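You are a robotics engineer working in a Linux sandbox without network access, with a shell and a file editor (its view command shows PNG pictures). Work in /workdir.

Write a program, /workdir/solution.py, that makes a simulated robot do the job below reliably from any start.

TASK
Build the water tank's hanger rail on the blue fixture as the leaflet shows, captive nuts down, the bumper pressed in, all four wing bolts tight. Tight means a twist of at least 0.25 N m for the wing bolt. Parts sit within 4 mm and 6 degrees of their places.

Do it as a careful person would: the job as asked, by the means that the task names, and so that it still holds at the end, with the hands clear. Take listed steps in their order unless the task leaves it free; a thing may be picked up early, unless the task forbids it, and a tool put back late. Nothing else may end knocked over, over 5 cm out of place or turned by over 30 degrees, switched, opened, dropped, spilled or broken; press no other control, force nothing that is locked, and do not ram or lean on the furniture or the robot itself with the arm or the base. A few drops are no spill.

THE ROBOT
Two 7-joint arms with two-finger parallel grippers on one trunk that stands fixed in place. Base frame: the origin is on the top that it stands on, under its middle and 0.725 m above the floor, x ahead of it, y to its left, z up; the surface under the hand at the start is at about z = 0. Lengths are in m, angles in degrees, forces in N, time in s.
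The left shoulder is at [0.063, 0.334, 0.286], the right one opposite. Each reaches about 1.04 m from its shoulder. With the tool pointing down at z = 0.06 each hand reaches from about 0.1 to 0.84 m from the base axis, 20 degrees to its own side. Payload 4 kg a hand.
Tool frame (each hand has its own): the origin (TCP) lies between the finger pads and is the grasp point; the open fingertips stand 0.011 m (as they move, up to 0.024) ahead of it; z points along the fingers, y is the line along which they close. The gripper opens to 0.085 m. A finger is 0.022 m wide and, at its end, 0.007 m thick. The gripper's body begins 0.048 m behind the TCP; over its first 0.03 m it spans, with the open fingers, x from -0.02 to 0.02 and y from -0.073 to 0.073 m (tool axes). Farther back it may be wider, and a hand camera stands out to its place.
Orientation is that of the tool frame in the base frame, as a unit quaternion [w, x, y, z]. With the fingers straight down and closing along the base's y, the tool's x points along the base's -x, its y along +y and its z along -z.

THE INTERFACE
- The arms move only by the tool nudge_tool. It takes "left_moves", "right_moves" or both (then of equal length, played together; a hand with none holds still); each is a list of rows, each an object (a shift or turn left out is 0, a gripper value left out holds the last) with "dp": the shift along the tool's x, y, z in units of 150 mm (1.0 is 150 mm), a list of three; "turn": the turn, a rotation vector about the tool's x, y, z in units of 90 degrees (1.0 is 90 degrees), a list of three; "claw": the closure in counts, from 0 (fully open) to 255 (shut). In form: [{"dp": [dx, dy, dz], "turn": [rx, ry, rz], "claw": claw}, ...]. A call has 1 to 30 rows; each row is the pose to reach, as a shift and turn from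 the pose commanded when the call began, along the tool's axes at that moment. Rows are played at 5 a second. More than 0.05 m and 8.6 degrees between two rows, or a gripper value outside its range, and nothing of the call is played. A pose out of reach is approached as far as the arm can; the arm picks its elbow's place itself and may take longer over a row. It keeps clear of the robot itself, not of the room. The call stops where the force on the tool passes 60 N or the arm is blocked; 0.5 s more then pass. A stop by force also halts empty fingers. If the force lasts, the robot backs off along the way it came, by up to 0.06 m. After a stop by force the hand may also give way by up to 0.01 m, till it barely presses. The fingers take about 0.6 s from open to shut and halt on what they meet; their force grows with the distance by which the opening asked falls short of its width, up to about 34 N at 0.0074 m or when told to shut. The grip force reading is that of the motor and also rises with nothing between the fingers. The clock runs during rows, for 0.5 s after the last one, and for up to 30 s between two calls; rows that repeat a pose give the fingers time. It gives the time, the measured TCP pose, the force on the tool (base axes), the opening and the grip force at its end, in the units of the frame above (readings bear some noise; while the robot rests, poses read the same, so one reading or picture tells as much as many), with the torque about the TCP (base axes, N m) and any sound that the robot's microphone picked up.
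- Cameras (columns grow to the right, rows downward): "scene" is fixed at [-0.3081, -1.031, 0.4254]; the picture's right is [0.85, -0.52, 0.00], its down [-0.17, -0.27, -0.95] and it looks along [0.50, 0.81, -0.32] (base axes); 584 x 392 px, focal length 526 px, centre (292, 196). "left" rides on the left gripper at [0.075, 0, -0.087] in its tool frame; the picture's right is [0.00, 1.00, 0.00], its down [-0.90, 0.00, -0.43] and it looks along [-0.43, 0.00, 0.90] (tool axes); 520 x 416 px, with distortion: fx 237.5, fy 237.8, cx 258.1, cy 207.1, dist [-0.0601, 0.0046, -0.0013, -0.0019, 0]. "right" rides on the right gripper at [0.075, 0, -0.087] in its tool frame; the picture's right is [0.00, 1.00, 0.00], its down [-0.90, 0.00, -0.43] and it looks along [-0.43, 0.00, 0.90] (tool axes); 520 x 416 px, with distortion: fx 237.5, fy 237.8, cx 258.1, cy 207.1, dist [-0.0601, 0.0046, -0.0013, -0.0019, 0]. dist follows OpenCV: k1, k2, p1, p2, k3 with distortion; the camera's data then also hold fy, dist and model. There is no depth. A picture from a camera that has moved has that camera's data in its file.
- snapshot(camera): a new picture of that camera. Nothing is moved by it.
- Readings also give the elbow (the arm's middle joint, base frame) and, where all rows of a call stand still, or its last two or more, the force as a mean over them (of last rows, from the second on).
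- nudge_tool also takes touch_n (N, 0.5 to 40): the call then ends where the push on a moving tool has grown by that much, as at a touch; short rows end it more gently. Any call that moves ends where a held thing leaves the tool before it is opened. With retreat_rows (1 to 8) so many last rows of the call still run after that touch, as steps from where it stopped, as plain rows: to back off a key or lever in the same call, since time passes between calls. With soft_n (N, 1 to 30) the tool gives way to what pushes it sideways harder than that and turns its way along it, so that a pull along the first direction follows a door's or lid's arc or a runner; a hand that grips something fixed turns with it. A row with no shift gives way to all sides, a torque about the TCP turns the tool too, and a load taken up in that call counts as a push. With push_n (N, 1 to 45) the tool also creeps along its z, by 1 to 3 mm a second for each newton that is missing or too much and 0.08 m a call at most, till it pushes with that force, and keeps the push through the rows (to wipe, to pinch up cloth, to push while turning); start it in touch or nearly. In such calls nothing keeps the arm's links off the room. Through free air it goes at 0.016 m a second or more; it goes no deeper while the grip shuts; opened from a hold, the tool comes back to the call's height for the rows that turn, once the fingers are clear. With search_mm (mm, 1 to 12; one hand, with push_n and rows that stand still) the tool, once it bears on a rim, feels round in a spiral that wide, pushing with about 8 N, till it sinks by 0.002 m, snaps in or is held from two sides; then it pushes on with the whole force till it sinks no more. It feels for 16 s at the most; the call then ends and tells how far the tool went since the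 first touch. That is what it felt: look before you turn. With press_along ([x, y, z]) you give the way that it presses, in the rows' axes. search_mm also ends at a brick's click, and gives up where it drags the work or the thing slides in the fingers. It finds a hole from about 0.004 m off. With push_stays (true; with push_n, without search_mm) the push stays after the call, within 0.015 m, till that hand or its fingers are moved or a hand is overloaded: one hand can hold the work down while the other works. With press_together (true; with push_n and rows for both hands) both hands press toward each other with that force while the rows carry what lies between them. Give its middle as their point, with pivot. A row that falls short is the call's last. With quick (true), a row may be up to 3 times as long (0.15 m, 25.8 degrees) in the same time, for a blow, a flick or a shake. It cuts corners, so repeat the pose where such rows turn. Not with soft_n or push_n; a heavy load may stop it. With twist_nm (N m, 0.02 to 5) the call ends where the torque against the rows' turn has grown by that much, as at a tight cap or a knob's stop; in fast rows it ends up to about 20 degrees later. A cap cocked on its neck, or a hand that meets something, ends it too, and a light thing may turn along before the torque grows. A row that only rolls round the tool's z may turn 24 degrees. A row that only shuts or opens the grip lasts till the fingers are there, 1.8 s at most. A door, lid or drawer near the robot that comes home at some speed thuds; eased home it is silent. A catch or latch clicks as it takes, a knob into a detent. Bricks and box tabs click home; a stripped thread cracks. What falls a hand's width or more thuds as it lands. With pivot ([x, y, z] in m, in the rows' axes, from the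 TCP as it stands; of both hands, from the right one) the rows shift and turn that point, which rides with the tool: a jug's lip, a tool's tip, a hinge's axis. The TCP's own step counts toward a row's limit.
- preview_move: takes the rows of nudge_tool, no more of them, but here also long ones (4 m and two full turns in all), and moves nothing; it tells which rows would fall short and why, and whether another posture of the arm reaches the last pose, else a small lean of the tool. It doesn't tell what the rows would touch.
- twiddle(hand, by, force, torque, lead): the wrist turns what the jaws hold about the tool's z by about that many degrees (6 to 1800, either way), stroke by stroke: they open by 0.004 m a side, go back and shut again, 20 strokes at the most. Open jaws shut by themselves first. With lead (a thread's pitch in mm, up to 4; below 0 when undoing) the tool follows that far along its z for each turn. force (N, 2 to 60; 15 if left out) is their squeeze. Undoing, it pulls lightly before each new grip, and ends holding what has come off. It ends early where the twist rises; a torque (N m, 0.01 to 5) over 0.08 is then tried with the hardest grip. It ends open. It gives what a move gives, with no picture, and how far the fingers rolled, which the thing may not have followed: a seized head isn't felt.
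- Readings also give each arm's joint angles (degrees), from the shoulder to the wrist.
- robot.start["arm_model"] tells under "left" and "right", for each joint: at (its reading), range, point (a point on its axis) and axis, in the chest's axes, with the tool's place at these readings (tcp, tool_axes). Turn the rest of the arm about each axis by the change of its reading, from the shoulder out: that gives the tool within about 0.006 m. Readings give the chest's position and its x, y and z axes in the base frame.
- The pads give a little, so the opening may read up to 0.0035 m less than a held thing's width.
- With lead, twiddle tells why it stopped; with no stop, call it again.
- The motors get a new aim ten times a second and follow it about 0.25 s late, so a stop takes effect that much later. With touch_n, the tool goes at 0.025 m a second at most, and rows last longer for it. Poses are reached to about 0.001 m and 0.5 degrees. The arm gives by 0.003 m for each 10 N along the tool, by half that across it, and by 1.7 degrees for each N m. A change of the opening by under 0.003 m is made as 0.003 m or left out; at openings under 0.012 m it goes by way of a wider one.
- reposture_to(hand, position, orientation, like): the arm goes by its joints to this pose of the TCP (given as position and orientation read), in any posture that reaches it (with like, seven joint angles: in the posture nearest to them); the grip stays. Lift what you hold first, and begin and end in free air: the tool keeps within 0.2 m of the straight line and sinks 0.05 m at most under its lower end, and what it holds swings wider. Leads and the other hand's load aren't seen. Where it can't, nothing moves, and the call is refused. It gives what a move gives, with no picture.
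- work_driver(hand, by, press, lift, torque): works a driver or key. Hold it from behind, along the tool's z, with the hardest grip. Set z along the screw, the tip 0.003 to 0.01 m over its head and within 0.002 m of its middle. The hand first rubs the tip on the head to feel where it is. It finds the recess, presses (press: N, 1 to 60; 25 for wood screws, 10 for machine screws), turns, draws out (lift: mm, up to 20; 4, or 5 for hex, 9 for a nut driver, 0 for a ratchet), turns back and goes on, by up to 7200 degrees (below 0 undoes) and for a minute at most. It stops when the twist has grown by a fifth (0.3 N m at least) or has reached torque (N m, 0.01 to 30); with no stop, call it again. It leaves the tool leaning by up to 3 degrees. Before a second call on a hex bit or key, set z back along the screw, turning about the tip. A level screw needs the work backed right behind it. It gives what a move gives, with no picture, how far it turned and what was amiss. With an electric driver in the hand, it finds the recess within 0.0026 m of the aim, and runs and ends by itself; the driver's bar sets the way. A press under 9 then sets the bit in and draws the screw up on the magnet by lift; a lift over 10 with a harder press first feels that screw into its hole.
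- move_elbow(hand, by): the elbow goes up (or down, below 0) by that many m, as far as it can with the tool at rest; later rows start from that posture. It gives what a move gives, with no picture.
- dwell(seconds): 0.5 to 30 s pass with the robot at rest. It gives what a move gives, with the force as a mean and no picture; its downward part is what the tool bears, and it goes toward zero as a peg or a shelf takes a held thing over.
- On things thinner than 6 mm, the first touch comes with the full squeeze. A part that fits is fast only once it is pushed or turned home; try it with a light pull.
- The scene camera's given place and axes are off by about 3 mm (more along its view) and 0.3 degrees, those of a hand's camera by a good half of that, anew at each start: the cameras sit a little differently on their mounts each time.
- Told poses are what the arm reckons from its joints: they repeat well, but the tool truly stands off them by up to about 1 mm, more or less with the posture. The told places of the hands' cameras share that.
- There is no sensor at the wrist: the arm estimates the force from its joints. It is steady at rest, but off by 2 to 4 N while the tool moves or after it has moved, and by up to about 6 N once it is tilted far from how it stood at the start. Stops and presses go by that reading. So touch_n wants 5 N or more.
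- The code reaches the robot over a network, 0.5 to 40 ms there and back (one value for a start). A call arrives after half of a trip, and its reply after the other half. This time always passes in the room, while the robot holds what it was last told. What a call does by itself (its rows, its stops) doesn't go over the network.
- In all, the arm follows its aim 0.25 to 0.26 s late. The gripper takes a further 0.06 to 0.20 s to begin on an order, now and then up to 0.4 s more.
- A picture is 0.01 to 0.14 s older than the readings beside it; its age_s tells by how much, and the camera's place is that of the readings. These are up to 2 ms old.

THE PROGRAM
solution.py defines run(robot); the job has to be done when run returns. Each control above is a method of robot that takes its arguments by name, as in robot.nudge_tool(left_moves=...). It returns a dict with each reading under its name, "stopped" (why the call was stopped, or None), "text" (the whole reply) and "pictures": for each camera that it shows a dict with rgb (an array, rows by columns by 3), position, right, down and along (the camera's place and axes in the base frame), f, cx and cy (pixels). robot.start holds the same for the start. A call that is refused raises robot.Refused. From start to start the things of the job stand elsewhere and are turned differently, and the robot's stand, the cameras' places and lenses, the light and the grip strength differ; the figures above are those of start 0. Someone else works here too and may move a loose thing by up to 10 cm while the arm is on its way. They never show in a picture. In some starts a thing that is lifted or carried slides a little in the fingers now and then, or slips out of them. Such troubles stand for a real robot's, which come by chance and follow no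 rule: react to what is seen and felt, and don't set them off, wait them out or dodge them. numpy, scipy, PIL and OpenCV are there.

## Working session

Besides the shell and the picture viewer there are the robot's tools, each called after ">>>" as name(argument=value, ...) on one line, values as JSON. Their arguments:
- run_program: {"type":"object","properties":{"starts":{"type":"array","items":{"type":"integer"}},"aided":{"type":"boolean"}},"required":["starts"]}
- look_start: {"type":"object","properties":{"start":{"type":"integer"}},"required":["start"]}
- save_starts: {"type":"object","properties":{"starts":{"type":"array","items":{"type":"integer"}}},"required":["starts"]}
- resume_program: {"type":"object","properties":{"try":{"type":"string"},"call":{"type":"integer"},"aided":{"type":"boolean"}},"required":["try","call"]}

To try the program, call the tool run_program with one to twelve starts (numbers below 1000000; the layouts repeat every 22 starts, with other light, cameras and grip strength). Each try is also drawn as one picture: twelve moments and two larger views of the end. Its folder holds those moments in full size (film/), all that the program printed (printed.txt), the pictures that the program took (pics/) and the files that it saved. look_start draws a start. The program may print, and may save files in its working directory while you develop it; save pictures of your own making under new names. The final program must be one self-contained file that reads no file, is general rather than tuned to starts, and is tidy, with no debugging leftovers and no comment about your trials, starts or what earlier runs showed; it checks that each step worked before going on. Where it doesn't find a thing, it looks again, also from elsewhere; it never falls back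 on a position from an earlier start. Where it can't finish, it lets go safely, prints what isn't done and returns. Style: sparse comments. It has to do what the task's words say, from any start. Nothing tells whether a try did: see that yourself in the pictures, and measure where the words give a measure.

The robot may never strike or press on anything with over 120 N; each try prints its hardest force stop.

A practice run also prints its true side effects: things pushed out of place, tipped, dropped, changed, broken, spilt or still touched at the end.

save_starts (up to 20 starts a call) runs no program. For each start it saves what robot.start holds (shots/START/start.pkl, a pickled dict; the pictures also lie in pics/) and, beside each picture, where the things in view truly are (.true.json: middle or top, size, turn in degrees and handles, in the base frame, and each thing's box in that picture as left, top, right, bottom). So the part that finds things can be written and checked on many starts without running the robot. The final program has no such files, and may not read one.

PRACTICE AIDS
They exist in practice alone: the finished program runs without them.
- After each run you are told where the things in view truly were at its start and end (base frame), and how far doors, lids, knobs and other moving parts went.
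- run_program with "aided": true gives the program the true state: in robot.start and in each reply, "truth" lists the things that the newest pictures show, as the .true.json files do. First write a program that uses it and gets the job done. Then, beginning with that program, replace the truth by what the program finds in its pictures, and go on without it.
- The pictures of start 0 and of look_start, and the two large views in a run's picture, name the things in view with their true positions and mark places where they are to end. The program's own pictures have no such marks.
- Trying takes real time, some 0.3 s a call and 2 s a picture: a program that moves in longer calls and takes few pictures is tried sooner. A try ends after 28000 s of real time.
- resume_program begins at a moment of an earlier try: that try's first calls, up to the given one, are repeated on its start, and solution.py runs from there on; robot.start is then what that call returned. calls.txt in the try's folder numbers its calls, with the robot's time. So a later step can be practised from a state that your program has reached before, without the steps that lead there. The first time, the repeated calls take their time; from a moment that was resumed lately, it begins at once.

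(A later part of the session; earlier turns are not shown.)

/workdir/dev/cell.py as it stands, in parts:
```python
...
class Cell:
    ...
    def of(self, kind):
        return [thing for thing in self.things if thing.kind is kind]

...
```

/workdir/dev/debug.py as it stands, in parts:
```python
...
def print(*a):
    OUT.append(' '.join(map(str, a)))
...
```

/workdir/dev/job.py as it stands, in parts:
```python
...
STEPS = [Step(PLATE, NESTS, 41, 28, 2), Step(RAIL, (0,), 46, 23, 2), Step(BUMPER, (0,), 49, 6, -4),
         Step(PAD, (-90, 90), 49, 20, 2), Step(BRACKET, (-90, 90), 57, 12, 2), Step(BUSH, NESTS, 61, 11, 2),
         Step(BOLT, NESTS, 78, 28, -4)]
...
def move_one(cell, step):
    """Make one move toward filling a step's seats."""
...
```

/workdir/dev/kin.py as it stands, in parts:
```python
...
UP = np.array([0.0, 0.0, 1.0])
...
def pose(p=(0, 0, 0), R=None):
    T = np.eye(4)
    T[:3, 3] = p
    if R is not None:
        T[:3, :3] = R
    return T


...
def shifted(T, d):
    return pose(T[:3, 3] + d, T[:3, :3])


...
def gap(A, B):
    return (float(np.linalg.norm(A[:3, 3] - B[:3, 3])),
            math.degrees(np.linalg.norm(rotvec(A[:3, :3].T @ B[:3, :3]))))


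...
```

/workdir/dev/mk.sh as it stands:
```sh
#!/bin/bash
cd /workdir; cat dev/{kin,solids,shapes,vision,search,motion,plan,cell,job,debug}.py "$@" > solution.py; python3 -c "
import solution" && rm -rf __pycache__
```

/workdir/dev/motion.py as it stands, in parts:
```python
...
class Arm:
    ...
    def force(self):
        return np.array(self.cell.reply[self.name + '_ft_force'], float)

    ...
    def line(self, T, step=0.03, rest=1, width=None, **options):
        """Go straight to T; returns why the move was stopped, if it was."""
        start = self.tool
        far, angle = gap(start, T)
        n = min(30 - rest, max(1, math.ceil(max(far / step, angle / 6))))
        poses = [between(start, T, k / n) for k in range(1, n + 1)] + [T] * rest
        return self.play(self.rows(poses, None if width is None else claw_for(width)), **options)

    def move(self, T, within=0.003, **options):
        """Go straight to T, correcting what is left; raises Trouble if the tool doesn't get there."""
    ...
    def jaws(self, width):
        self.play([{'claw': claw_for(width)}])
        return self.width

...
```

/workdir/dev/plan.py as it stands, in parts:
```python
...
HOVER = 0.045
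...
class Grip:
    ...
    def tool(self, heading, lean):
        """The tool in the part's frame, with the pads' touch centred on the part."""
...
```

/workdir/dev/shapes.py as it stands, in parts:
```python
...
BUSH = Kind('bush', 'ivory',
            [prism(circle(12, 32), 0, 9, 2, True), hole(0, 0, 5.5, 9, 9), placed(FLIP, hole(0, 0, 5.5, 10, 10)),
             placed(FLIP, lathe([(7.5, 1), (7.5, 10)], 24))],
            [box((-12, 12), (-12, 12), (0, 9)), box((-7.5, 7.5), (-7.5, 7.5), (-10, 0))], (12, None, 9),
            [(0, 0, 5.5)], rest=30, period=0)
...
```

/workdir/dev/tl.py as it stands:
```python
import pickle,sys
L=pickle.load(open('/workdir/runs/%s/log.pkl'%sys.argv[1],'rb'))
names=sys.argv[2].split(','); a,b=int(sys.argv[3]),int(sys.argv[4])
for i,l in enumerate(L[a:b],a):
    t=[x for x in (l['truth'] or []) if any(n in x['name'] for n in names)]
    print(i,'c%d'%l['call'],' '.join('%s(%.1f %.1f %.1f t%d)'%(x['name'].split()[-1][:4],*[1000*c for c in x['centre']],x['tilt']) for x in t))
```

```bash
cd /workdir; cut -c1-260 runs/028_start6/out.txt | tail -24; grep -n "c35[7-9]\|c36[01]" runs/027_start6/calls.txt | cut -c1-200; sed -n '355,363p' runs/027_start6/calls.txt | cut -c1-200
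```

```text
  c349 t688 nudge r {'touch_n': 10} p[172.5, -22.4, 55.7] f[1.0, -1.0, 0.0] m[0.09, 0.33, -0.1] w39.6 g0  
  c350 t689 nudge r  p[172.5, -22.4, 55.7] f[1.0, -1.0, 0.0] m[0.09, 0.31, -0.09] w24.0 g36  
  c351 t691 nudge r  p[172.5, -23.0, 101.0] f[0.0, -0.0, -1.0] m[-0.01, 0.22, -0.03] w24.0 g36  
  c352 t692 nudge r  p[172.3, -22.5, 156.6] f[1.0, 1.0, -1.0] m[-0.2, 0.22, -0.11] w24.0 g36  
  c353 t695 repos r  p[210.1, 259.6, 176.3] f[1.0, -2.0, -0.0] m[0.17, 0.18, -0.12] w24.0 g36  
  c354 t696 nudge r  p[209.4, 259.0, 132.3] f[2.0, -1.0, 0.0] m[-0.05, 0.44, -0.06] w24.0 g35  
  > z132.3 rail(210 214 40 t0) pad(210 304 53 t0) brac(210 125 74 t0) pad(210 124 53 t0) brac(210 305 74 t0) bush(209 259 106 t0) bush(210 349 61 t0) bush(210 169 61 t0) bush(210 79 61 t0)
* [c356 p1] refit bush (209.4 258.9 106.6|75.3 t0.0) d(0.3 0.1 -0.0|0.1 -0.1 0.0) met 0.74 n53 truth-est[-0.4 0.1 -0.1 y1 t0]
* [c356 p1] refit bush (209.4 259.0 106.5|75.3 t0.1) d(0.3 0.1 -0.1|0.1 -0.2 0.0) met 0.72 n53 truth-est[-0.4 0.0 -0.0 y1 t0]
* [c356 p1] refit bracket (210.0 304.8 57.0|89.9 t0.0) d(0.2 0.3 0.0|0.0 0.0 -0.1) met 0.84 n101 truth-est[-0.0 0.2 -0.0 y0 t0]
  c357 t698 nudge r {'touch_n': 10} p[210.7, 260.2, 101.1] f[1.0, -1.0, -0.0] m[0.03, 0.23, 0.0] w24.0 g36  
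  > z101.1 rail(210 214 40 t0) pad(210 304 53 t0) brac(210 125 74 t0) pad(210 124 53 t0) brac(210 305 74 t0) bush(211 260 75 t0) bush(210 349 61 t0) bush(210 169 61 t0) bush(210 79 61 t0)
  c359 t699 nudge r {'touch_n': 10} p[210.3, 260.3, 102.9] f[1.0, 0.0, -1.0] m[-0.09, 0.3, -0.03] w24.0 g36  
  > z102.9 rail(210 214 40 t0) pad(210 304 53 t0) brac(210 125 74 t0) pad(210 124 53 t0) brac(210 305 74 t0) bush(210 260 77 t0) bush(210 349 61 t0) bush(210 169 61 t0) bush(210 79 61 t0)
  c361 t700 nudge r {'touch_n': 10} p[210.1, 259.6, 100.6] f[2.0, 0.0, -1.0] m[-0.1, 0.43, 0.03] w24.0 g36  
  > z100.6 rail(210 214 40 t0) pad(210 304 53 t0) brac(210 125 74 t0) pad(210 124 53 t0) brac(210 305 74 t0) bush(210 260 75 t0) bush(210 349 61 t0) bush(210 169 61 t0) bush(210 79 61 t0)
  c363 t702 nudge r {'touch_n': 8} p[210.8, 259.1, 88.9] f[1.0, -0.0, -1.0] m[-0.03, 0.37, -0.23] w24.0 g36  
  > z88.9 rail(210 214 40 t0) pad(210 304 53 t0) brac(210 125 74 t0) pad(210 124 53 t0) brac(210 305 74 t0) bush(210 259 63 t0) bush(210 349 61 t0) bush(210 169 61 t0) bush(210 79 61 t0)
* [c364 p1] short 0.0022
  c365 t703 nudge r  p[210.8, 259.2, 89.1] f[1.0, -0.0, -0.0] m[-0.03, 0.33, -0.24] w32.9 g0  
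  > z89.1 rail(210 214 40 t0) pad(210 304 53 t0) brac(210 125 74 t0) pad(210 124 53 t0) brac(210 305 74 t0) bush(210 259 61 t0) bush(210 349 61 t0) bush(210 169 61 t0) bush(210 79 61 t0)
  c367 t704 nudge r  p[210.8, 259.7, 134.5] f[2.0, -1.0, -1.0] m[0.11, 0.47, 0.03] w32.9 g0  
  > z134.5 rail(210 214 40 t0) pad(210 304 53 t0) brac(210 125 74 t0) pad(210 124 53 t0) brac(210 305 74 t0) bush(210 259 61 t0) bush(210 349 61 t0) bush(210 169 61 t0) bush(210 79 61 t0)
* [c369 p2] refit bush (210.3 258.8 61.0|75.1 t0.7) d(0.4 -0.6 0.0|0.3 -0.6 -0.0) met 0.97 n69 truth-est[-0.3 0.1 0.5 y-0 t0]
355 694.7 s snapshot
356 696.7 s nudge_tool
357 697.6 s nudge_tool
358 699.8 s nudge_tool
359 700.7 s nudge_tool
360 702.2 s nudge_tool
361 702.2 s snapshot
362 703.0 s nudge_tool
363 706.1 s reposture_to
```

```bash
cd /workdir; cat > dev/x1.py <<'E'
RESUME = ('027_start6', 341)
def state(T):
    return {(x['name'].split()[-1][:4], round((x['centre'][1] - 0.215) / 0.045)): np.array([*(1000 * np.array(x['centre'])), x['yaw'], x['tilt']]) for x in T if any(n in x['name'] for n in ('bush', 'brack', 'rail', 'pad'))}
def resumed(cell):
    move_one(cell, STEPS[5])
    arm = cell.arms[1]
    seat = shifted(arm.tool, -(HOVER + 0.002) * UP)
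    bush = min(cell.of(BUSH), key=lambda t: gap(t.T, seat)[0])
    seat[:2, 3] = (cell.fixture.T @ pose((0.045, 0, 0)))[:2, 3]
    last = state(cell.robot.snapshot(camera='right')['truth'])
    def look(tag):
        nonlocal last
        before = state(cell.reply['truth'])
        now = state(cell.robot.snapshot(camera='right')['truth'])
        same = all(k in before and np.allclose(before[k], v) for k, v in now.items())
        ch = ['%s%d %s' % (*k, np.round(now[k] - v).astype(int).tolist()) if k in now else '%s%d GONE' % k for k, v in last.items() if k != ('bush', 1) and (k not in now or np.abs(now[k] - v).max() > 1.1)]
        print('>', tag, 'same' * same, now.get(('bush', 1)), arm.force.round(), ch); last = now
    rng = np.random.default_rng(1)
    for k in range(45):
        arm.move(seat, 0.001, step=0.02); arm.jaws(0); look('grip')
        arm.line(shifted(arm.tool, 0.014 * UP), step=0.004); look('out')
        off = np.array([*rng.normal(0, 0.0004, 2), 0])
        arm.line(shifted(seat, off + 0.002 * UP), step=0.002, touch_n=8); look('in %s' % (1000 * (arm.tool - seat)[:3, 3]).round(1))
        arm.jaws(0.033); look('free')
E
dev/mk.sh dev/x1.py
```

```text
(no output)
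```

>>> resume_program(try="027_start6", call=341, aided=true)

```text
start 6: the program ran to its end; ended at 1005 s after 433 calls; force stops 0; side effects: none; picture: runs/029_start6/film.png
truly, at the start (base frame, m): welded anchor plate middle [0.215, 0.535, 0.021], turned -62.0 degrees; channel rail middle [0.314, 0.252, 0.009], turned -95.0 degrees; rubber pad middle [0.328, 0.542, 0.004], turned -85.0 degrees; strap bracket middle [0.312, -0.045, 0.017], turned -104.0 degrees; rubber pad middle [0.397, 0.537, 0.004], turned -93.0 degrees; strap bracket middle [0.435, -0.096, 0.017], turned -77.0 degrees; flanged bush middle [0.173, -0.023, 0.03], turned -108.0 degrees; flanged bush middle [0.156, -0.074, 0.03], turned -108.0 degrees; flanged bush middle [0.14, -0.125, 0.03], turned -108.0 degrees; flanged bush middle [0.123, -0.177, 0.03], turned -108.0 degrees; wing bolt middle [0.232, -0.042, 0.036], turned -108.0 degrees; wing bolt middle [0.215, -0.093, 0.036], turned -108.0 degrees; wing bolt middle [0.199, -0.144, 0.036], turned -108.0 degrees; wing bolt middle [0.182, -0.196, 0.036], turned -108.0 degrees; rubber bumper middle [0.349, -0.187, 0.021], turned -80.0 degrees; carton of tank straps middle [0.565, 0.625, 0.05], turned -92.0 degrees
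truly, at the end (base frame, m): channel rail middle [0.21, 0.214, 0.04], turned -90.0 degrees; rubber pad middle [0.21, 0.304, 0.053], turned 89.0 degrees; strap bracket middle [0.21, 0.125, 0.074], turned -90.0 degrees; rubber pad middle [0.21, 0.124, 0.053], turned -90.0 degrees; strap bracket middle [0.21, 0.304, 0.074], turned -91.0 degrees; flanged bush middle [0.209, 0.259, 0.061], turned -128.0 degrees; flanged bush middle [0.21, 0.349, 0.061], turned -164.0 degrees; flanged bush middle [0.21, 0.169, 0.061], turned -45.0 degrees; flanged bush middle [0.21, 0.079, 0.061], turned -123.0 degrees; wing bolt middle [0.232, -0.042, 0.036], turned -108.0 degrees; wing bolt middle [0.215, -0.093, 0.036], turned -108.0 degrees; rubber bumper middle [0.21, 0.214, 0.054], turned -80.0 degrees; parts board middle [0.159, 0.556, 0.012], turned -62.0 degrees; leaflet middle [0.552, 0.237, 0.133], turned -89.0 degrees; parts board middle [0.176, -0.109, 0.015], turned -108.0 degrees
> free same [ 209.  259.   61. -128.    0.] [ 1. -2.  0.] []
```

```bash
cd /workdir; d=$(ls -d runs/* | tail -1); grep -c "^>" $d/out.txt; grep -c "^>.*same" $d/out.txt; grep "^>" $d/out.txt | grep -v "\[\]$" | cut -c1-220 | head -50; tail -3 $d/out.txt | cut -c1-200
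```

```text
180
179
> in [-0.7  0.1  1.8] same [ 209.  259.   62. -128.    0.] [ 1. -2.  0.] []
  c773 t1005 nudge r  p[209.3, 259.6, 89.5] f[1.0, -2.0, 0.0] m[0.05, 0.23, -0.03] w33.1 g0  
> free same [ 209.  259.   61. -128.    0.] [ 1. -2.  0.] []
```

```bash
cd /workdir; python3 dev/tl.py 025_start0 bush,bracket 45 56 | cut -c1-220; echo; python3 dev/tl.py 025_start7 bush,bracket 50 60 | cut -c1-220; echo;  python3 dev/tl.py 027_start2 bush,bolt 53 76 | sed 's/b[a-z]*([0-9.]* -[0-9.]* 3[06].0 t0)//g' | cut -c1-250
```

```text
45 c260 brac(210.0 -274.0 74.0 t0) brac(211.0 -95.0 74.0 t0) bush(209.0 -319.0 106.0 t1) bush(105.0 -470.0 30.0 t0) bush(83.0 -519.0 30.0 t0) bush(61.0 -568.0 30.0 t0)
46 c268 brac(209.0 -274.0 74.0 t0) brac(211.0 -95.0 74.0 t0) bush(209.0 -320.0 61.0 t0) bush(105.0 -470.0 30.0 t0) bush(83.0 -519.0 30.0 t0) bush(61.0 -568.0 30.0 t0)
47 c273 brac(209.0 -274.0 74.0 t0) brac(211.0 -95.0 74.0 t0) bush(209.0 -320.0 61.0 t0) bush(105.0 -470.0 30.0 t0) bush(83.0 -519.0 30.0 t0) bush(61.0 -568.0 30.0 t0)
48 c281 brac(209.0 -274.0 74.0 t0) brac(211.0 -95.0 74.0 t0) bush(209.0 -320.0 61.0 t0) bush(210.0 -140.0 105.0 t1) bush(83.0 -519.0 30.0 t0) bush(61.0 -568.0 30.0 t0)
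49 c286 brac(210.0 -275.0 74.0 t0) brac(210.0 -95.0 74.0 t0) bush(210.0 -318.0 65.0 t24) bush(211.0 -139.0 64.0 t7) bush(83.0 -519.0 30.0 t0) bush(61.0 -568.0 30.0 t0)
50 c291 brac(210.0 -275.0 74.0 t0) brac(210.0 -95.0 74.0 t0) bush(210.0 -318.0 65.0 t24) bush(211.0 -139.0 64.0 t7) bush(83.0 -519.0 30.0 t0) bush(61.0 -568.0 30.0 t0)
51 c299 brac(210.0 -275.0 74.0 t0) brac(210.0 -95.0 74.0 t0) bush(210.0 -318.0 65.0 t24) bush(211.0 -139.0 64.0 t7) bush(209.0 -231.0 105.0 t3) bush(61.0 -568.0 30.0 t0)
52 c305 brac(210.0 -275.0 74.0 t0) brac(210.0 -95.0 74.0 t0) bush(210.0 -319.0 65.0 t23) bush(211.0 -140.0 61.0 t0) bush(210.0 -230.0 61.0 t0) bush(61.0 -568.0 30.0 t0)
53 c310 brac(210.0 -275.0 74.0 t0) brac(210.0 -95.0 74.0 t0) bush(210.0 -319.0 65.0 t23) bush(211.0 -140.0 61.0 t0) bush(210.0 -230.0 61.0 t0) bush(61.0 -568.0 30.0 t0)
54 c319 brac(210.0 -275.0 74.0 t0) brac(210.0 -95.0 74.0 t0) bush(210.0 -319.0 65.0 t23) bush(211.0 -140.0 61.0 t0) bush(210.0 -230.0 61.0 t0) bush(210.0 -50.0 105.0 t0)
55 c324 brac(210.0 -275.0 74.0 t0) brac(210.0 -95.0 74.0 t0) bush(210.0 -319.0 65.0 t23) bush(211.0 -140.0 61.0 t0) bush(210.0 -230.0 61.0 t0) bush(209.0 -50.0 61.0 t0)

50 c294 brac(209.0 126.0 74.0 t0) brac(211.0 305.0 74.0 t0) bush(141.0 -41.0 30.0 t0) bush(211.0 350.0 61.0 t0) bush(210.0 170.0 61.0 t0) bush(109.0 -200.0 30.0 t0)
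51 c302 brac(209.0 126.0 74.0 t0) brac(211.0 305.0 74.0 t0) bush(141.0 -41.0 30.0 t0) bush(211.0 350.0 61.0 t0) bush(210.0 170.0 61.0 t0) bush(210.0 80.0 105.0 t0)
52 c308 brac(211.0 124.0 74.0 t0) brac(211.0 305.0 74.0 t0) bush(141.0 -41.0 30.0 t0) bush(211.0 350.0 61.0 t0) bush(211.0 169.0 61.0 t0) bush(209.0 78.0 65.0 t18)
53 c315 brac(211.0 124.0 74.0 t0) brac(211.0 305.0 74.0 t0) bush(141.0 -41.0 30.0 t0) bush(211.0 350.0 61.0 t0) bush(211.0 169.0 61.0 t0) bush(209.0 78.0 65.0 t18)
54 c323 brac(211.0 124.0 74.0 t0) brac(211.0 305.0 74.0 t0) bush(211.0 260.0 105.0 t0) bush(211.0 350.0 61.0 t0) bush(211.0 169.0 61.0 t0) bush(209.0 78.0 65.0 t18)
55 c328 brac(211.0 124.0 74.0 t0) brac(211.0 306.0 74.0 t0) bush(211.0 261.0 61.0 t0) bush(211.0 350.0 61.0 t0) bush(211.0 169.0 61.0 t0) bush(211.0 80.0 61.0 t0)
56 c335 brac(211.0 124.0 74.0 t0) brac(211.0 306.0 74.0 t0) bush(211.0 261.0 61.0 t0) bush(211.0 350.0 61.0 t0) bush(211.0 169.0 61.0 t0) bush(211.0 80.0 61.0 t0)
57 c343 brac(211.0 124.0 74.0 t0) brac(211.0 306.0 74.0 t0) bush(211.0 261.0 61.0 t0) bush(211.0 350.0 61.0 t0) bush(211.0 169.0 61.0 t0) bush(211.0 80.0 61.0 t0)
58 c348 brac(210.0 125.0 74.0 t0) brac(210.0 305.0 74.0 t0) bush(211.0 259.0 61.0 t0) bush(210.0 349.0 61.0 t0) bush(209.0 170.0 61.0 t0) bush(210.0 79.0 61.0 t0)
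59 c354 brac(210.0 125.0 74.0 t0) brac(210.0 305.0 74.0 t0) bush(211.0 259.0 61.0 t0) bush(210.0 349.0 61.0 t0) bush(209.0 170.0 61.0 t0) bush(210.0 79.0 61.0 t0)

53 c291  bush(209.0 350.0 61.0 t0)  bush(210.0 170.0 61.0 t0)   
54 c299 bush(211.0 261.0 106.0 t0) bush(209.0 350.0 61.0 t0)  bush(210.0 170.0 61.0 t0)   
55 c305 bush(212.0 260.0 61.0 t0) bush(208.0 350.0 61.0 t0)  bush(210.0 170.0 61.0 t0)   
56 c313 bush(212.0 260.0 61.0 t0) bush(208.0 350.0 61.0 t0)  bush(210.0 170.0 61.0 t0)   
57 c321 bush(212.0 260.0 61.0 t0) bush(208.0 350.0 61.0 t0) bush(209.0 79.0 105.0 t0) bush(210.0 170.0 61.0 t0)   
58 c327 bush(212.0 260.0 61.0 t0) bush(209.0 350.0 61.0 t0) bush(210.0 81.0 61.0 t0) bush(210.0 170.0 61.0 t0)   
59 c331 bush(212.0 260.0 61.0 t0) bush(209.0 350.0 61.0 t0) bush(210.0 81.0 61.0 t0) bush(210.0 170.0 61.0 t0)   
60 c336 bush(212.0 260.0 61.0 t0) bush(209.0 350.0 61.0 t0) bush(210.0 81.0 61.0 t0) bush(210.0 170.0 61.0 t0)    
61 c344 bush(212.0 260.0 61.0 t0) bush(209.0 350.0 61.0 t0) bush(210.0 81.0 61.0 t0) bush(210.0 170.0 61.0 t0)   bolt(209.0 351.0 123.0 t1)
62 c350 bush(212.0 260.0 61.0 t0) bush(209.0 350.0 62.0 t8) bush(210.0 81.0 61.0 t0) bush(210.0 170.0 61.0 t0)   bolt(212.0 350.0 75.0 t8)
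63 c354 bush(212.0 260.0 61.0 t0) bush(209.0 350.0 62.0 t8) bush(210.0 81.0 61.0 t0) bush(210.0 170.0 61.0 t0)   bolt(212.0 350.0 75.0 t8)
64 c362 bush(212.0 260.0 61.0 t0) bush(209.0 350.0 62.0 t8) bush(210.0 81.0 61.0 t0) bush(210.0 170.0 61.0 t0)  bolt(210.0 260.0 121.0 t1) bolt(212.0 350.0 75.0 t8)
65 c368 bush(210.0 260.0 61.0 t0) bush(210.0 350.0 63.0 t11) bush(210.0 81.0 61.0 t0) bush(211.0 170.0 61.0 t0)  bolt(210.0 260.0 73.0 t0) bolt(213.0 350.0 75.0 t11)
66 c375 bush(210.0 260.0 61.0 t0) bush(210.0 350.0 63.0 t11) bush(210.0 81.0 61.0 t0) bush(211.0 170.0 61.0 t0)  bolt(210.0 260.0 73.0 t0) bolt(213.0 350.0 75.0 t11)
67 c383 bush(210.0 260.0 61.0 t0) bush(210.0 350.0 63.0 t11) bush(210.0 81.0 61.0 t0) bush(211.0 170.0 61.0 t0)  bolt(210.0 260.0 73.0 t0) bolt(213.0 350.0 75.0 t11)
68 c390 bush(210.0 260.0 61.0 t0) bush(210.0 350.0 63.0 t11) bush(210.0 81.0 61.0 t0) bush(211.0 170.0 61.0 t0)  bolt(210.0 260.0 73.0 t0) bolt(213.0 350.0 75.0 t12)
69 c396 bush(210.0 260.0 61.0 t0) bush(210.0 350.0 63.0 t11) bush(210.0 81.0 61.0 t0) bush(211.0 170.0 61.0 t0)  bolt(210.0 260.0 73.0 t0) bolt(213.0 350.0 75.0 t12)
70 c404 bush(210.0 260.0 61.0 t0) bush(210.0 350.0 63.0 t11) bush(210.0 81.0 61.0 t0) bush(211.0 170.0 61.0 t0) bolt(210.0 171.0 122.0 t1) bolt(210.0 260.0 73.0 t0) bolt(213.0 350.0 75.0 t12)
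71 c410 bush(210.0 260.0 61.0 t0) bush(210.0 350.0 63.0 t12) bush(210.0 81.0 61.0 t0) bush(210.0 170.0 61.0 t0) bolt(210.0 170.0 73.0 t0) bolt(210.0 260.0 73.0 t0) bolt(214.0 350.0 75.0 t12)
72 c415 bush(210.0 260.0 61.0 t0) bush(210.0 350.0 63.0 t12) bush(210.0 81.0 61.0 t0) bush(210.0 170.0 61.0 t0) bolt(210.0 170.0 73.0 t0) bolt(210.0 260.0 73.0 t0) bolt(214.0 350.0 75.0 t12)
73 c418 bush(210.0 260.0 61.0 t0) bush(210.0 350.0 63.0 t12) bush(210.0 81.0 61.0 t0) bush(210.0 170.0 61.0 t0) bolt(210.0 170.0 73.0 t0) bolt(210.0 260.0 73.0 t0) bolt(214.0 350.0 75.0 t12)
74 c423 bush(210.0 260.0 61.0 t0) bush(210.0 350.0 63.0 t12) bush(210.0 81.0 61.0 t0) bush(210.0 170.0 61.0 t0) bolt(210.0 170.0 73.0 t0) bolt(210.0 260.0 73.0 t0) bolt(214.0 350.0 75.0 t12)
75 c426 bush(210.0 260.0 61.0 t0) bush(210.0 350.0 63.0 t12) bush(210.0 81.0 61.0 t0) bush(210.0 170.0 61.0 t0) bolt(210.0 170.0 73.0 t0) bolt(210.0 260.0 73.0 t0) bolt(214.0 350.0 75.0 t12)
```

```bash
cd /workdir; sed -n '318,372p' runs/027_start2/out.txt | cut -c1-175
```

```text
  c289 t602 repos r  p[157.7, -66.1, 148.0] f[1.0, 3.0, -0.0] m[-0.55, 0.2, 0.14] w40.1 g0  
  c290 t603 nudge r  p[157.6, -66.0, 100.6] f[1.0, 1.0, 0.0] m[-0.21, 0.24, 0.23] w39.5 g0  
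* [c291 p53] refit bush (158.2 -66.1 30.0|88.3 t0.0) d(0.9 -0.1 0.0|0.0 0.0 0.0) met 0.91 n67 truth-est[0.8 0.1 0.5 y-0 t0]
  c292 t603 nudge r  p[157.6, -65.9, 77.9] f[-1.0, 1.0, 1.0] m[-0.13, -0.16, 0.18] w40.1 g0  
  c293 t605 nudge r {'touch_n': 10} p[158.1, -66.9, 56.4] f[0.0, 1.0, 1.0] m[-0.27, 0.07, 0.19] w39.5 g0  
  c294 t606 nudge r  p[158.1, -66.9, 56.5] f[0.0, 1.0, 2.0] m[-0.28, 0.02, 0.18] w23.2 g32  
  c295 t608 nudge r  p[158.3, -66.1, 101.5] f[-1.0, 1.0, -0.0] m[-0.22, -0.07, 0.07] w23.2 g32  
  c296 t609 nudge r  p[158.3, -66.3, 156.4] f[1.0, 2.0, -0.0] m[-0.34, 0.22, 0.15] w23.2 g32  
  c297 t613 repos r  p[209.4, 259.4, 176.7] f[0.0, 2.0, 1.0] m[-0.39, 0.06, 0.1] w23.2 g32  
  c298 t614 nudge r  p[210.2, 260.2, 132.4] f[1.0, 1.0, 2.0] m[-0.29, 0.11, 0.19] w23.2 g32  
* [c299 p54] refit bush (210.2 260.4 105.4|150.2 t0.4) d(0.2 0.4 -0.5|-0.3 0.3 0.0) met 0.68 n49 truth-est[0.8 0.6 1.1 y1 t0]
* [c299 p54] refit bush (209.8 259.9 103.8|150.2 t0.4) d(-0.3 -0.1 -2.1|-0.3 0.3 -0.0) met 0.76 n49 truth-est[1.2 1.1 2.7 y1 t0]
* [c299 p54] refit bracket (208.7 304.2 57.0|-89.9 t0.0) d(-1.0 -0.6 0.0|0.0 0.0 0.2) met 0.87 n169 truth-est[0.3 0.8 -0.0 y-0 t0]
  c300 t616 nudge r {'touch_n': 10} p[208.6, 259.2, 102.6] f[2.0, 2.0, 0.0] m[-0.27, 0.23, 0.12] w23.2 g32  
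  c301 t618 nudge r {'touch_n': 8} p[209.5, 259.7, 93.3] f[0.0, 0.0, 5.0] m[-0.37, 0.12, 0.18] w22.8 g32  
* [c301 p54] short 0.0058
  c302 t626 nudge r {'push_n': 10, 'search_mm': 4} p[213.4, 260.8, 87.8] f[-0.0, 0.0, 1.0] m[-0.21, 0.09, 0.08] w22.0 g32 STOP stopped in row 3 (right hand): it sank and bears
* [c302 p54] searched 0.0003
  c303 t627 nudge r  p[213.4, 260.7, 87.5] f[0.0, 1.0, -0.0] m[-0.22, 0.09, 0.11] w33.3 g0  
  c304 t628 nudge r  p[213.4, 261.3, 133.1] f[1.0, 1.0, -2.0] m[-0.23, 0.17, 0.13] w33.6 g0  
* [c305 p55] refit bush (211.8 259.9 59.9|150.0 t0.2) d(2.0 0.2 -1.1|0.1 0.1 -0.0) met 1.00 n57 truth-est[0.2 0.1 1.6 y6 t0]
* checkpoint 305
* [c305 p55] plan bush left lean 0 grip 24 from (154.0 -173.9 30.0|88.3 t0.0) to (209.6 79.7 61.0|75.0 t0.0) cost 1.1
  c306 t629 nudge r  p[213.5, 260.8, 141.1] f[1.0, 2.0, -1.0] m[-0.38, 0.05, 0.21] w33.3 g0  
  c307 t633 repos r  p[494.4, -148.5, 257.5] f[0.0, 2.0, -0.0] m[-0.37, 0.07, 0.14] w33.3 g0  
  c308 t637 repos r  p[320.1, -480.0, 305.9] f[1.0, 2.0, -1.0] m[-0.2, 0.19, 0.14] w33.3 g0  
  c309 t638 nudge l  p[162.8, 612.1, 305.9] f[0.0, -2.0, -2.0] m[0.35, -0.14, -0.02] w40.1 g0  
  c310 t641 repos l  p[474.2, 293.6, 248.4] f[-2.0, -2.0, -1.0] m[0.15, -0.34, -0.08] w40.1 g0  
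  c311 t644 repos l  p[153.8, -174.4, 148.2] f[-1.0, -0.0, -2.0] m[0.14, -0.23, -0.22] w40.1 g0  
  c312 t646 nudge l  p[154.4, -173.3, 100.5] f[-0.0, -1.0, 0.0] m[-0.06, -0.24, 0.16] w40.1 g0  
* [c313 p56] refit bush (155.5 -173.6 30.0|88.3 t0.0) d(1.5 0.4 0.0|0.0 0.0 0.0) met 0.90 n66 truth-est[0.5 -0.4 0.5 y-0 t0]
  c314 t646 nudge l  p[155.6, -173.2, 77.7] f[-2.0, -1.0, 1.0] m[0.03, -0.4, 0.0] w40.1 g0  
  c315 t648 nudge l {'touch_n': 10} p[155.6, -173.5, 56.1] f[-1.0, -1.0, 1.0] m[0.16, -0.13, 0.21] w40.1 g0  
  c316 t650 nudge l  p[155.6, -173.5, 56.1] f[-1.0, -1.0, 1.0] m[0.15, -0.13, 0.21] w23.2 g32  
  c317 t651 nudge l  p[155.4, -174.0, 101.8] f[-1.0, -3.0, -0.0] m[0.32, -0.31, -0.02] w23.2 g31  
  c318 t652 nudge l  p[155.1, -173.9, 155.4] f[-1.0, -2.0, -1.0] m[0.3, -0.08, 0.19] w23.2 g32  
  c319 t654 repos l  p[210.0, 80.3, 177.4] f[-1.0, -2.0, -1.0] m[0.2, -0.29, -0.03] w23.2 g32  
  c320 t655 nudge l  p[209.0, 79.2, 131.4] f[-2.0, -3.0, 0.0] m[0.49, -0.34, 0.11] w23.2 g32  
* [c321 p57] refit bush (209.1 79.3 105.2|74.7 t0.3) d(0.1 0.2 -0.1|-0.1 0.0 -0.0) met 0.62 n49 truth-est[-0.1 -0.3 0.3 y0 t0]
* [c321 p57] refit bush (209.1 79.4 105.1|74.7 t0.2) d(0.1 0.3 -0.2|-0.0 0.0 0.0) met 0.64 n49 truth-est[-0.1 -0.4 0.4 y0 t0]
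* [c321 p57] refit bracket (209.8 126.4 57.0|89.8 t0.0) d(0.2 1.7 0.0|0.0 0.0 -0.2) met 0.86 n64 truth-est[0.2 -0.4 -0.0 y0 t0]
  c322 t657 nudge l {'touch_n': 10} p[210.2, 81.4, 102.1] f[-2.0, -1.0, 1.0] m[0.19, -0.36, 0.2] w23.2 g32  
  c323 t659 nudge l {'touch_n': 8} p[209.1, 80.8, 92.7] f[-2.0, -3.0, 0.0] m[0.06, -0.33, 0.0] w22.8 g31 STOP stopped in row 8 (left hand): the force on the tool changed by as
* [c323 p57] short 0.0056
  c324 t672 nudge l {'push_n': 10, 'search_mm': 4} p[209.4, 81.5, 86.3] f[-2.0, -3.0, 4.0] m[0.34, -0.29, 0.11] w22.0 g32 STOP stopped in row 3 (left hand): it sank and bears 
* [c324 p57] searched -0.0008
  c325 t673 nudge l  p[209.4, 81.5, 86.3] f[-1.0, -3.0, -0.0] m[0.32, -0.27, 0.11] w33.3 g0  
  c326 t675 nudge l  p[209.9, 82.0, 131.4] f[-2.0, -2.0, -2.0] m[0.32, -0.45, -0.08] w33.3 g0  
* [c327 p58] refit bush (209.5 81.1 61.0|75.0 t0.3) d(-0.2 1.4 0.0|0.3 -0.1 -0.0) met 0.97 n67 truth-est[0.5 -0.1 0.5 y-6 t0]
  c328 t675 nudge l  p[209.9, 81.6, 140.9] f[-2.0, -2.0, -2.0] m[0.22, -0.45, -0.13] w33.6 g0  
  c329 t683 repos l  p[239.2, 214.6, 190.5] f[-0.0, -2.0, -2.0] m[0.28, -0.21, -0.16] w33.3 g0  
* [c331 p59] refit bush (210.5 170.1 60.6|-105.0 t0.4) d(0.8 0.4 -0.4|0.4 0.1 -0.0) met 0.97 n67 truth-est[-0.5 -0.1 0.9 y3 t0]
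* [c331 p59] refit bush (209.8 80.5 60.6|75.0 t0.6) d(0.2 0.8 -0.4|-0.5 -0.2 0.0) met 0.97 n67 truth-est[0.2 0.5 0.9 y-6 t0]
* [c331 p59] refit bush (208.7 349.6 60.8|-15.0 t0.2) d(-1.1 -0.1 -0.2|0.2 -0.1 0.0) met 0.96 n67 truth-est[0.3 0.4 0.7 y4 t0]
* [c331 p59] refit bush (211.6 260.3 60.7|150.0 t0.1) d(1.9 0.5 -0.3|-0.1 0.0 -0.0) met 1.00 n68 truth-est[0.4 -0.3 0.8 y5 t0]
```

```bash
cd /workdir; cat > dev/x1.py <<'E'
RESUME = ('027_start6', 341)
def state(T):
    return {(x['name'].split()[-1][:4], round((x['centre'][1] - 0.215) / 0.045)): np.array([*(1000 * np.array(x['centre'])), x['yaw'], x['tilt']]) for x in T if any(n in x['name'] for n in ('bush', 'brack', 'rail', 'pad'))}
def resumed(cell):
    move_one(cell, STEPS[5])
    arm = cell.arms[1]
    seat = shifted(arm.tool, -(HOVER + 0.002) * UP)
    seat[:2, 3] = (cell.fixture.T @ pose((0.045, 0, 0)))[:2, 3]
    last = state(cell.robot.snapshot(camera='right')['truth'])
    def look(tag):
        nonlocal last
        now = state(cell.reply['truth'])
        ch = ['%s%d %s' % (*k, np.round(now[k] - v).astype(int).tolist()) if k in now else '%s%d GONE' % k for k, v in last.items() if k != ('bush', 1) and (k not in now or np.abs(now[k] - v).max() > 1.1)]
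        print('>', tag, now.get(('bush', 1)), arm.force.round(), ch); last = now
    rng = np.random.default_rng(2)
    arm.move(seat, 0.001, step=0.02); arm.jaws(0); look('grip')
    for k in range(150):
        arm.line(shifted(arm.tool, (seat[2, 3] + 0.014 - arm.tool[2, 3]) * UP), step=0.004); look('out')
        off = np.array([*rng.uniform(-0.0016, 0.0016, 2), 0])
        arm.line(shifted(seat, off + 0.014 * UP))
        arm.line(shifted(seat, off + 0.002 * UP), step=0.002, touch_n=8); look('in %s' % (1000 * (arm.tool - seat)[:3, 3]).round(1))
E
dev/mk.sh dev/x1.py
```

```text
(no output)
```

>>> resume_program(try="027_start6", call=341, aided=true)

```text
start 6: the program ran to its end; ended at 1343 s after 472 calls; force stops 0; side effects: th bush0 is still touched; picture: runs/030_start6/film.png
truly, at the start (base frame, m): welded anchor plate middle [0.215, 0.535, 0.021], turned -62.0 degrees; channel rail middle [0.314, 0.252, 0.009], turned -95.0 degrees; rubber pad middle [0.328, 0.542, 0.004], turned -85.0 degrees; strap bracket middle [0.312, -0.045, 0.017], turned -104.0 degrees; rubber pad middle [0.397, 0.537, 0.004], turned -93.0 degrees; strap bracket middle [0.435, -0.096, 0.017], turned -77.0 degrees; flanged bush middle [0.173, -0.023, 0.03], turned -108.0 degrees; flanged bush middle [0.156, -0.074, 0.03], turned -108.0 degrees; flanged bush middle [0.14, -0.125, 0.03], turned -108.0 degrees; flanged bush middle [0.123, -0.177, 0.03], turned -108.0 degrees; wing bolt middle [0.232, -0.042, 0.036], turned -108.0 degrees; wing bolt middle [0.215, -0.093, 0.036], turned -108.0 degrees; wing bolt middle [0.199, -0.144, 0.036], turned -108.0 degrees; wing bolt middle [0.182, -0.196, 0.036], turned -108.0 degrees; rubber bumper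 middle [0.349, -0.187, 0.021], turned -80.0 degrees; carton of tank straps middle [0.565, 0.625, 0.05], turned -92.0 degrees
truly, at the end (base frame, m): channel rail middle [0.21, 0.216, 0.04], turned -90.0 degrees; rubber pad middle [0.211, 0.305, 0.053], turned 90.0 degrees; strap bracket middle [0.21, 0.126, 0.074], turned -90.0 degrees; rubber pad middle [0.209, 0.126, 0.053], turned -90.0 degrees; strap bracket middle [0.21, 0.304, 0.074], turned -91.0 degrees; flanged bush middle [0.21, 0.259, 0.067], turned -101.0 degrees; flanged bush middle [0.126, 0.285, 0.01], turned -113.0 degrees; flanged bush middle [0.21, 0.171, 0.061], turned -46.0 degrees; flanged bush middle [0.21, 0.081, 0.061], turned -130.0 degrees; wing bolt middle [0.232, -0.042, 0.036], turned -108.0 degrees; wing bolt middle [0.215, -0.093, 0.036], turned -108.0 degrees; wing bolt middle [0.182, -0.196, 0.036], turned -108.0 degrees; rubber bumper middle [0.21, 0.216, 0.054], turned -80.0 degrees; parts board middle [0.159, 0.556, 0.012], turned -62.0 degrees; leaflet middle [0.552, 0.237, 0.133], turned -89.0 degrees; parts board middle [0.176, -0.109, 0.015], turned -108.0 degrees
> in [ 1.  -0.4  1.8] [ 210.  259.   67. -101.   11.] [1. 0. 0.] []
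```

```bash
cd /workdir; d=$(ls -d runs/* | tail -1); grep -c "^>" $d/out.txt; grep "^>" $d/out.txt | grep -n "bush-\|GONE\|rail" | cut -c1-220 | head -30; echo; grep "^> in" $d/out.txt | head -30 | cut -c1-150
```

```text
301
65:> in [0.4 0.  6.6] [ 210.  260.   70. -103.    1.] [ 1. -0. -0.] ['rail0 [0, 2, 0, 0, 0]', 'pad2 [1, 2, 0, 1, 0]', 'pad-2 [-1, 2, 0, 0, 0]', 'bush3 GONE', 'bush-1 [0, 3, 4, 0, 17]', 'bush-3 [0, 2, 0, -7, 0]']
148:> out [ 208.  259.   74. -102.    6.] [ 1. -0. -1.] ['bush-1 [0, -1, -4, -1, -17]']

> in [-0.3 -0.6  2.6] [ 209.  259.   63. -105.    0.] [ 2. -1.  1.] []
> in [ 0.9 -1.   3.2] [ 210.  258.   63. -105.    0.] [1. 2. 0.] []
> in [0.4 1.  2.3] [ 210.  261.   63. -105.    1.] [ 1. -2.  1.] []
> in [-1.1 -1.7 10.4] [ 208.  258.   71. -105.    0.] [ 1. -1.  0.] []
> in [0.1 0.1 2.4] [ 209.  259.   63. -105.    0.] [ 2. -1. -0.] []
> in [ 0.1 -0.3  1.7] [ 209.  259.   62. -105.    0.] [0. 0. 1.] []
> in [-0.2  0.7  1.5] [ 209.  260.   62. -105.    0.] [ 1. -2. -0.] []
> in [-0.6  0.3  1.3] [ 209.  260.   62. -105.    0.] [1. 0. 0.] []
> in [ 2.4 -0.1  1.4] [ 212.  260.   62. -105.    0.] [0. 0. 0.] ['bush3 [0, 0, 0, 2, 0]']
> in [ 0.3 -0.8 10.2] [ 210.  259.   70. -105.    1.] [ 2. -1. -0.] []
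> in [ 0.2  0.6 10. ] [ 209.  260.   70. -105.    2.] [ 2. -1.  0.] []
> in [1.  0.7 1.2] [ 210.  260.   62. -105.    3.] [ 0. -2. -1.] []
> in [-0.8  1.2  9.7] [ 208.  261.   70. -105.    3.] [-1. -0.  1.] []
> in [-0.5  1.3  9.6] [ 208.  261.   70. -105.    5.] [ 1. -1. -1.] []
> in [-0.8 -0.5  9.4] [ 208.  259.   70. -105.    6.] [ 2.  0. -0.] []
> in [-0.3  1.3  9.2] [ 208.  261.   70. -105.    7.] [ 1. -1.  0.] []
> in [0.7 1.1 4.9] [ 209.  260.   66. -105.    7.] [ 1. -2.  5.] []
> in [ 1.1 -0.3  4.7] [ 210.  259.   66. -105.    7.] [-0.  0.  5.] []
> in [-0.  -0.1  8.6] [ 209.  259.   70. -105.    8.] [2. 0. 1.] []
> in [1.6 0.  1.6] [ 210.  259.   63. -105.    8.] [ 1. -0.  0.] []
> in [1.6 0.5 3.3] [ 210.  260.   64. -105.    8.] [ 1. -1. -0.] []
> in [1.5 0.2 2.1] [ 210.  260.   63. -105.    8.] [ 2. -2. -0.] []
> in [0.5 0.  2.7] [ 209.  259.   64. -105.    8.] [1. 2. 1.] []
> in [ 0.2 -0.7  8.6] [ 209.  259.   70. -105.    9.] [ 1. -1.  1.] []
> in [-1.4 -1.7  9.2] [ 207.  258.   70. -104.    9.] [ 1. -2.  2.] []
> in [ 0.9 -0.2  1.9] [ 209.  259.   63. -105.    9.] [ 1.  2. -1.] []
> in [1.1 1.  2.6] [ 210.  260.   64. -105.    9.] [0. 0. 1.] []
> in [-0.4  1.5  8.6] [ 208.  261.   70. -105.    9.] [2. 0. 1.] []
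> in [0.6 0.5 1.8] [ 209.  260.   63. -105.    9.] [ 3. -0. -1.] []
> in [0.4 0.1 3.1] [ 209.  259.   65. -105.    9.] [3. 1. 2.] []
```

```bash
cd /workdir; cat > dev/x1.py <<'E'
RESUME = ('027_start6', 341)
def state(T):
    return {(x['name'].split()[-1][:4], round((x['centre'][1] - 0.215) / 0.045)): np.array([*(1000 * np.array(x['centre'])), x['yaw'], x['tilt']]) for x in T if any(n in x['name'] for n in ('bush', 'brack', 'rail', 'pad')) and x['centre'][2] > 0.035}
def resumed(cell):
    move_one(cell, STEPS[5])
    arm = cell.arms[1]
    seat = shifted(arm.tool, -(HOVER + 0.002) * UP)
    seat[:2, 3] = (cell.fixture.T @ pose((0.045, 0, 0)))[:2, 3]
    last = state(cell.robot.snapshot(camera='right')['truth'])
    def look(tag):
        nonlocal last
        now = state(cell.reply['truth'])
        ch = ['%s%d %s' % (*k, np.round(now[k] - v).astype(int).tolist()) if k in now else '%s%d GONE' % k for k, v in last.items() if k != ('bush', 1) and (k not in now or np.abs(now[k] - v).max() > 1.1)]
        print('>', tag, now.get(('bush', 1)), arm.force.round(), ch); last = now
    rng = np.random.default_rng(2)
    for k in range(150):
        b = last.get(('bush', 1))
        if b is None: break
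        here = shifted(seat, (b[2] - 61) / 1000 * UP)
        arm.move(here, 0.0006, step=0.02); arm.jaws(0); look('grip')
        arm.line(shifted(arm.tool, (seat[2, 3] + 0.014 - arm.tool[2, 3]) * UP), step=0.02); look('out')
        off = np.array([*rng.uniform(-0.0008, 0.0008, 2), 0])
        arm.line(shifted(seat, off + 0.0115 * UP)); look('at')
        arm.jaws(0.033); look('drop %s' % (1000 * (arm.tool - seat)[:3, 3]).round(1))
E
dev/mk.sh dev/x1.py
```

```text
(no output)
```

>>> resume_program(try="027_start6", call=341, aided=true)

```text
start 6: the program ran to its end; ended at 1542 s after 917 calls; force stops 0; side effects: none; picture: runs/031_start6/film.png
truly, at the start (base frame, m): welded anchor plate middle [0.215, 0.535, 0.021], turned -62.0 degrees; channel rail middle [0.314, 0.252, 0.009], turned -95.0 degrees; rubber pad middle [0.328, 0.542, 0.004], turned -85.0 degrees; strap bracket middle [0.312, -0.045, 0.017], turned -104.0 degrees; rubber pad middle [0.397, 0.537, 0.004], turned -93.0 degrees; strap bracket middle [0.435, -0.096, 0.017], turned -77.0 degrees; flanged bush middle [0.173, -0.023, 0.03], turned -108.0 degrees; flanged bush middle [0.156, -0.074, 0.03], turned -108.0 degrees; flanged bush middle [0.14, -0.125, 0.03], turned -108.0 degrees; flanged bush middle [0.123, -0.177, 0.03], turned -108.0 degrees; wing bolt middle [0.232, -0.042, 0.036], turned -108.0 degrees; wing bolt middle [0.215, -0.093, 0.036], turned -108.0 degrees; wing bolt middle [0.199, -0.144, 0.036], turned -108.0 degrees; wing bolt middle [0.182, -0.196, 0.036], turned -108.0 degrees; rubber bumper middle [0.349, -0.187, 0.021], turned -80.0 degrees; carton of tank straps middle [0.565, 0.625, 0.05], turned -92.0 degrees
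truly, at the end (base frame, m): channel rail middle [0.21, 0.214, 0.04], turned -90.0 degrees; rubber pad middle [0.21, 0.304, 0.053], turned 90.0 degrees; strap bracket middle [0.21, 0.125, 0.074], turned -90.0 degrees; rubber pad middle [0.21, 0.124, 0.053], turned -90.0 degrees; strap bracket middle [0.209, 0.304, 0.074], turned -90.0 degrees; flanged bush middle [0.209, 0.26, 0.061], turned -130.0 degrees; flanged bush middle [0.209, 0.349, 0.061], turned -164.0 degrees; flanged bush middle [0.21, 0.169, 0.061], turned -45.0 degrees; flanged bush middle [0.21, 0.079, 0.061], turned -123.0 degrees; wing bolt middle [0.232, -0.042, 0.036], turned -108.0 degrees; wing bolt middle [0.215, -0.093, 0.036], turned -108.0 degrees; rubber bumper middle [0.21, 0.214, 0.054], turned -80.0 degrees; parts board middle [0.159, 0.556, 0.012], turned -62.0 degrees; leaflet middle [0.552, 0.237, 0.133], turned -89.0 degrees; parts board middle [0.176, -0.109, 0.015], turned -108.0 degrees
> drop [ 0.9 -0.2 12.6] [ 209.  260.   61. -130.    0.] [ 0. -1. -0.] []
```

```bash
cd /workdir; d=$(ls -d runs/* | tail -1); grep -c "^> drop" $d/out.txt; grep "^>" $d/out.txt | grep -n "bush-\|GONE\|rail" | cut -c1-220 | head -30; echo; grep "^> drop" $d/out.txt | head -24 | cut -c1-150;  grep "^> drop" $d/out.txt | grep -c " 61\. "
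```

```text
150

> drop [-0.5 -1.7 10.4] [ 210.  259.   64. -105.   12.] [ 1. -1. -1.] []
> drop [ 1.  -1.  11.4] [ 209.  259.   61. -107.    0.] [ 2. -1. -2.] []
> drop [ 0.7  0.7 11.3] [ 210.  260.   61. -105.    0.] [ 0. -1. -1.] []
> drop [-0.4 -0.5 10.5] [ 209.  259.   61. -105.    0.] [ 1. -1.  1.] []
> drop [-0.6 -0.1 11.3] [ 210.  259.   61. -104.    0.] [ 0. -1. -0.] []
> drop [-0.1 -0.8 11.8] [ 209.  259.   61. -104.    0.] [ 0. -2.  0.] []
> drop [-0.1  0.5 12. ] [ 209.  259.   61. -108.    0.] [ 0. -0.  0.] []
> drop [-0.5  0.5 12. ] [ 209.  260.   61. -106.    0.] [ 1.  0. -1.] []
> drop [ 0.2  0.  11.6] [ 210.  259.   61. -105.    0.] [ 1. -1. -1.] []
> drop [-0.1 -0.4 10.9] [ 209.  259.   61. -106.    0.] [ 1.  0. -1.] []
> drop [ 0.4  0.  11.3] [ 209.  259.   61. -107.    0.] [ 2.  0. -1.] []
> drop [ 0.5  0.5 11.3] [ 209.  260.   61. -108.    0.] [ 2. -0. -1.] []
> drop [-0.7  0.4 11.2] [ 209.  260.   61. -109.    0.] [-1. -1.  0.] []
> drop [-0.4  0.1 11.8] [ 210.  259.   61. -111.    0.] [ 2. -1. -0.] []
> drop [-1.1 -0.8 11.9] [ 209.  259.   61. -111.    0.] [ 1. -0. -1.] []
> drop [-0.6  0.3 11.7] [ 209.  260.   61. -107.    0.] [ 0. -2.  1.] []
> drop [ 0.8  0.3 11.7] [ 210.  259.   61. -105.    0.] [ 0. -0. -2.] []
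> drop [ 0.3 -0.3 12. ] [ 210.  259.   61. -106.    0.] [ 0. -2.  1.] []
> drop [-0.4  0.5 10.7] [ 210.  260.   61. -105.    0.] [ 1. -1.  0.] []
> drop [ 0.7 -0.5 12.1] [ 210.  259.   61. -106.    0.] [ 2. -0.  0.] []
> drop [ 0.3 -0.2 11.3] [ 210.  258.   61. -106.    0.] [ 1.  0. -0.] []
> drop [ 0.3  0.2 11.5] [ 210.  259.   61. -106.    0.] [ 2. -2. -0.] []
> drop [-0.5 -0.6 11.6] [ 209.  259.   61. -107.    0.] [ 2. -0. -0.] []
> drop [-0.3 -0.3 11.6] [ 209.  259.   61. -110.    0.] [0. 0. 0.] []
146
```

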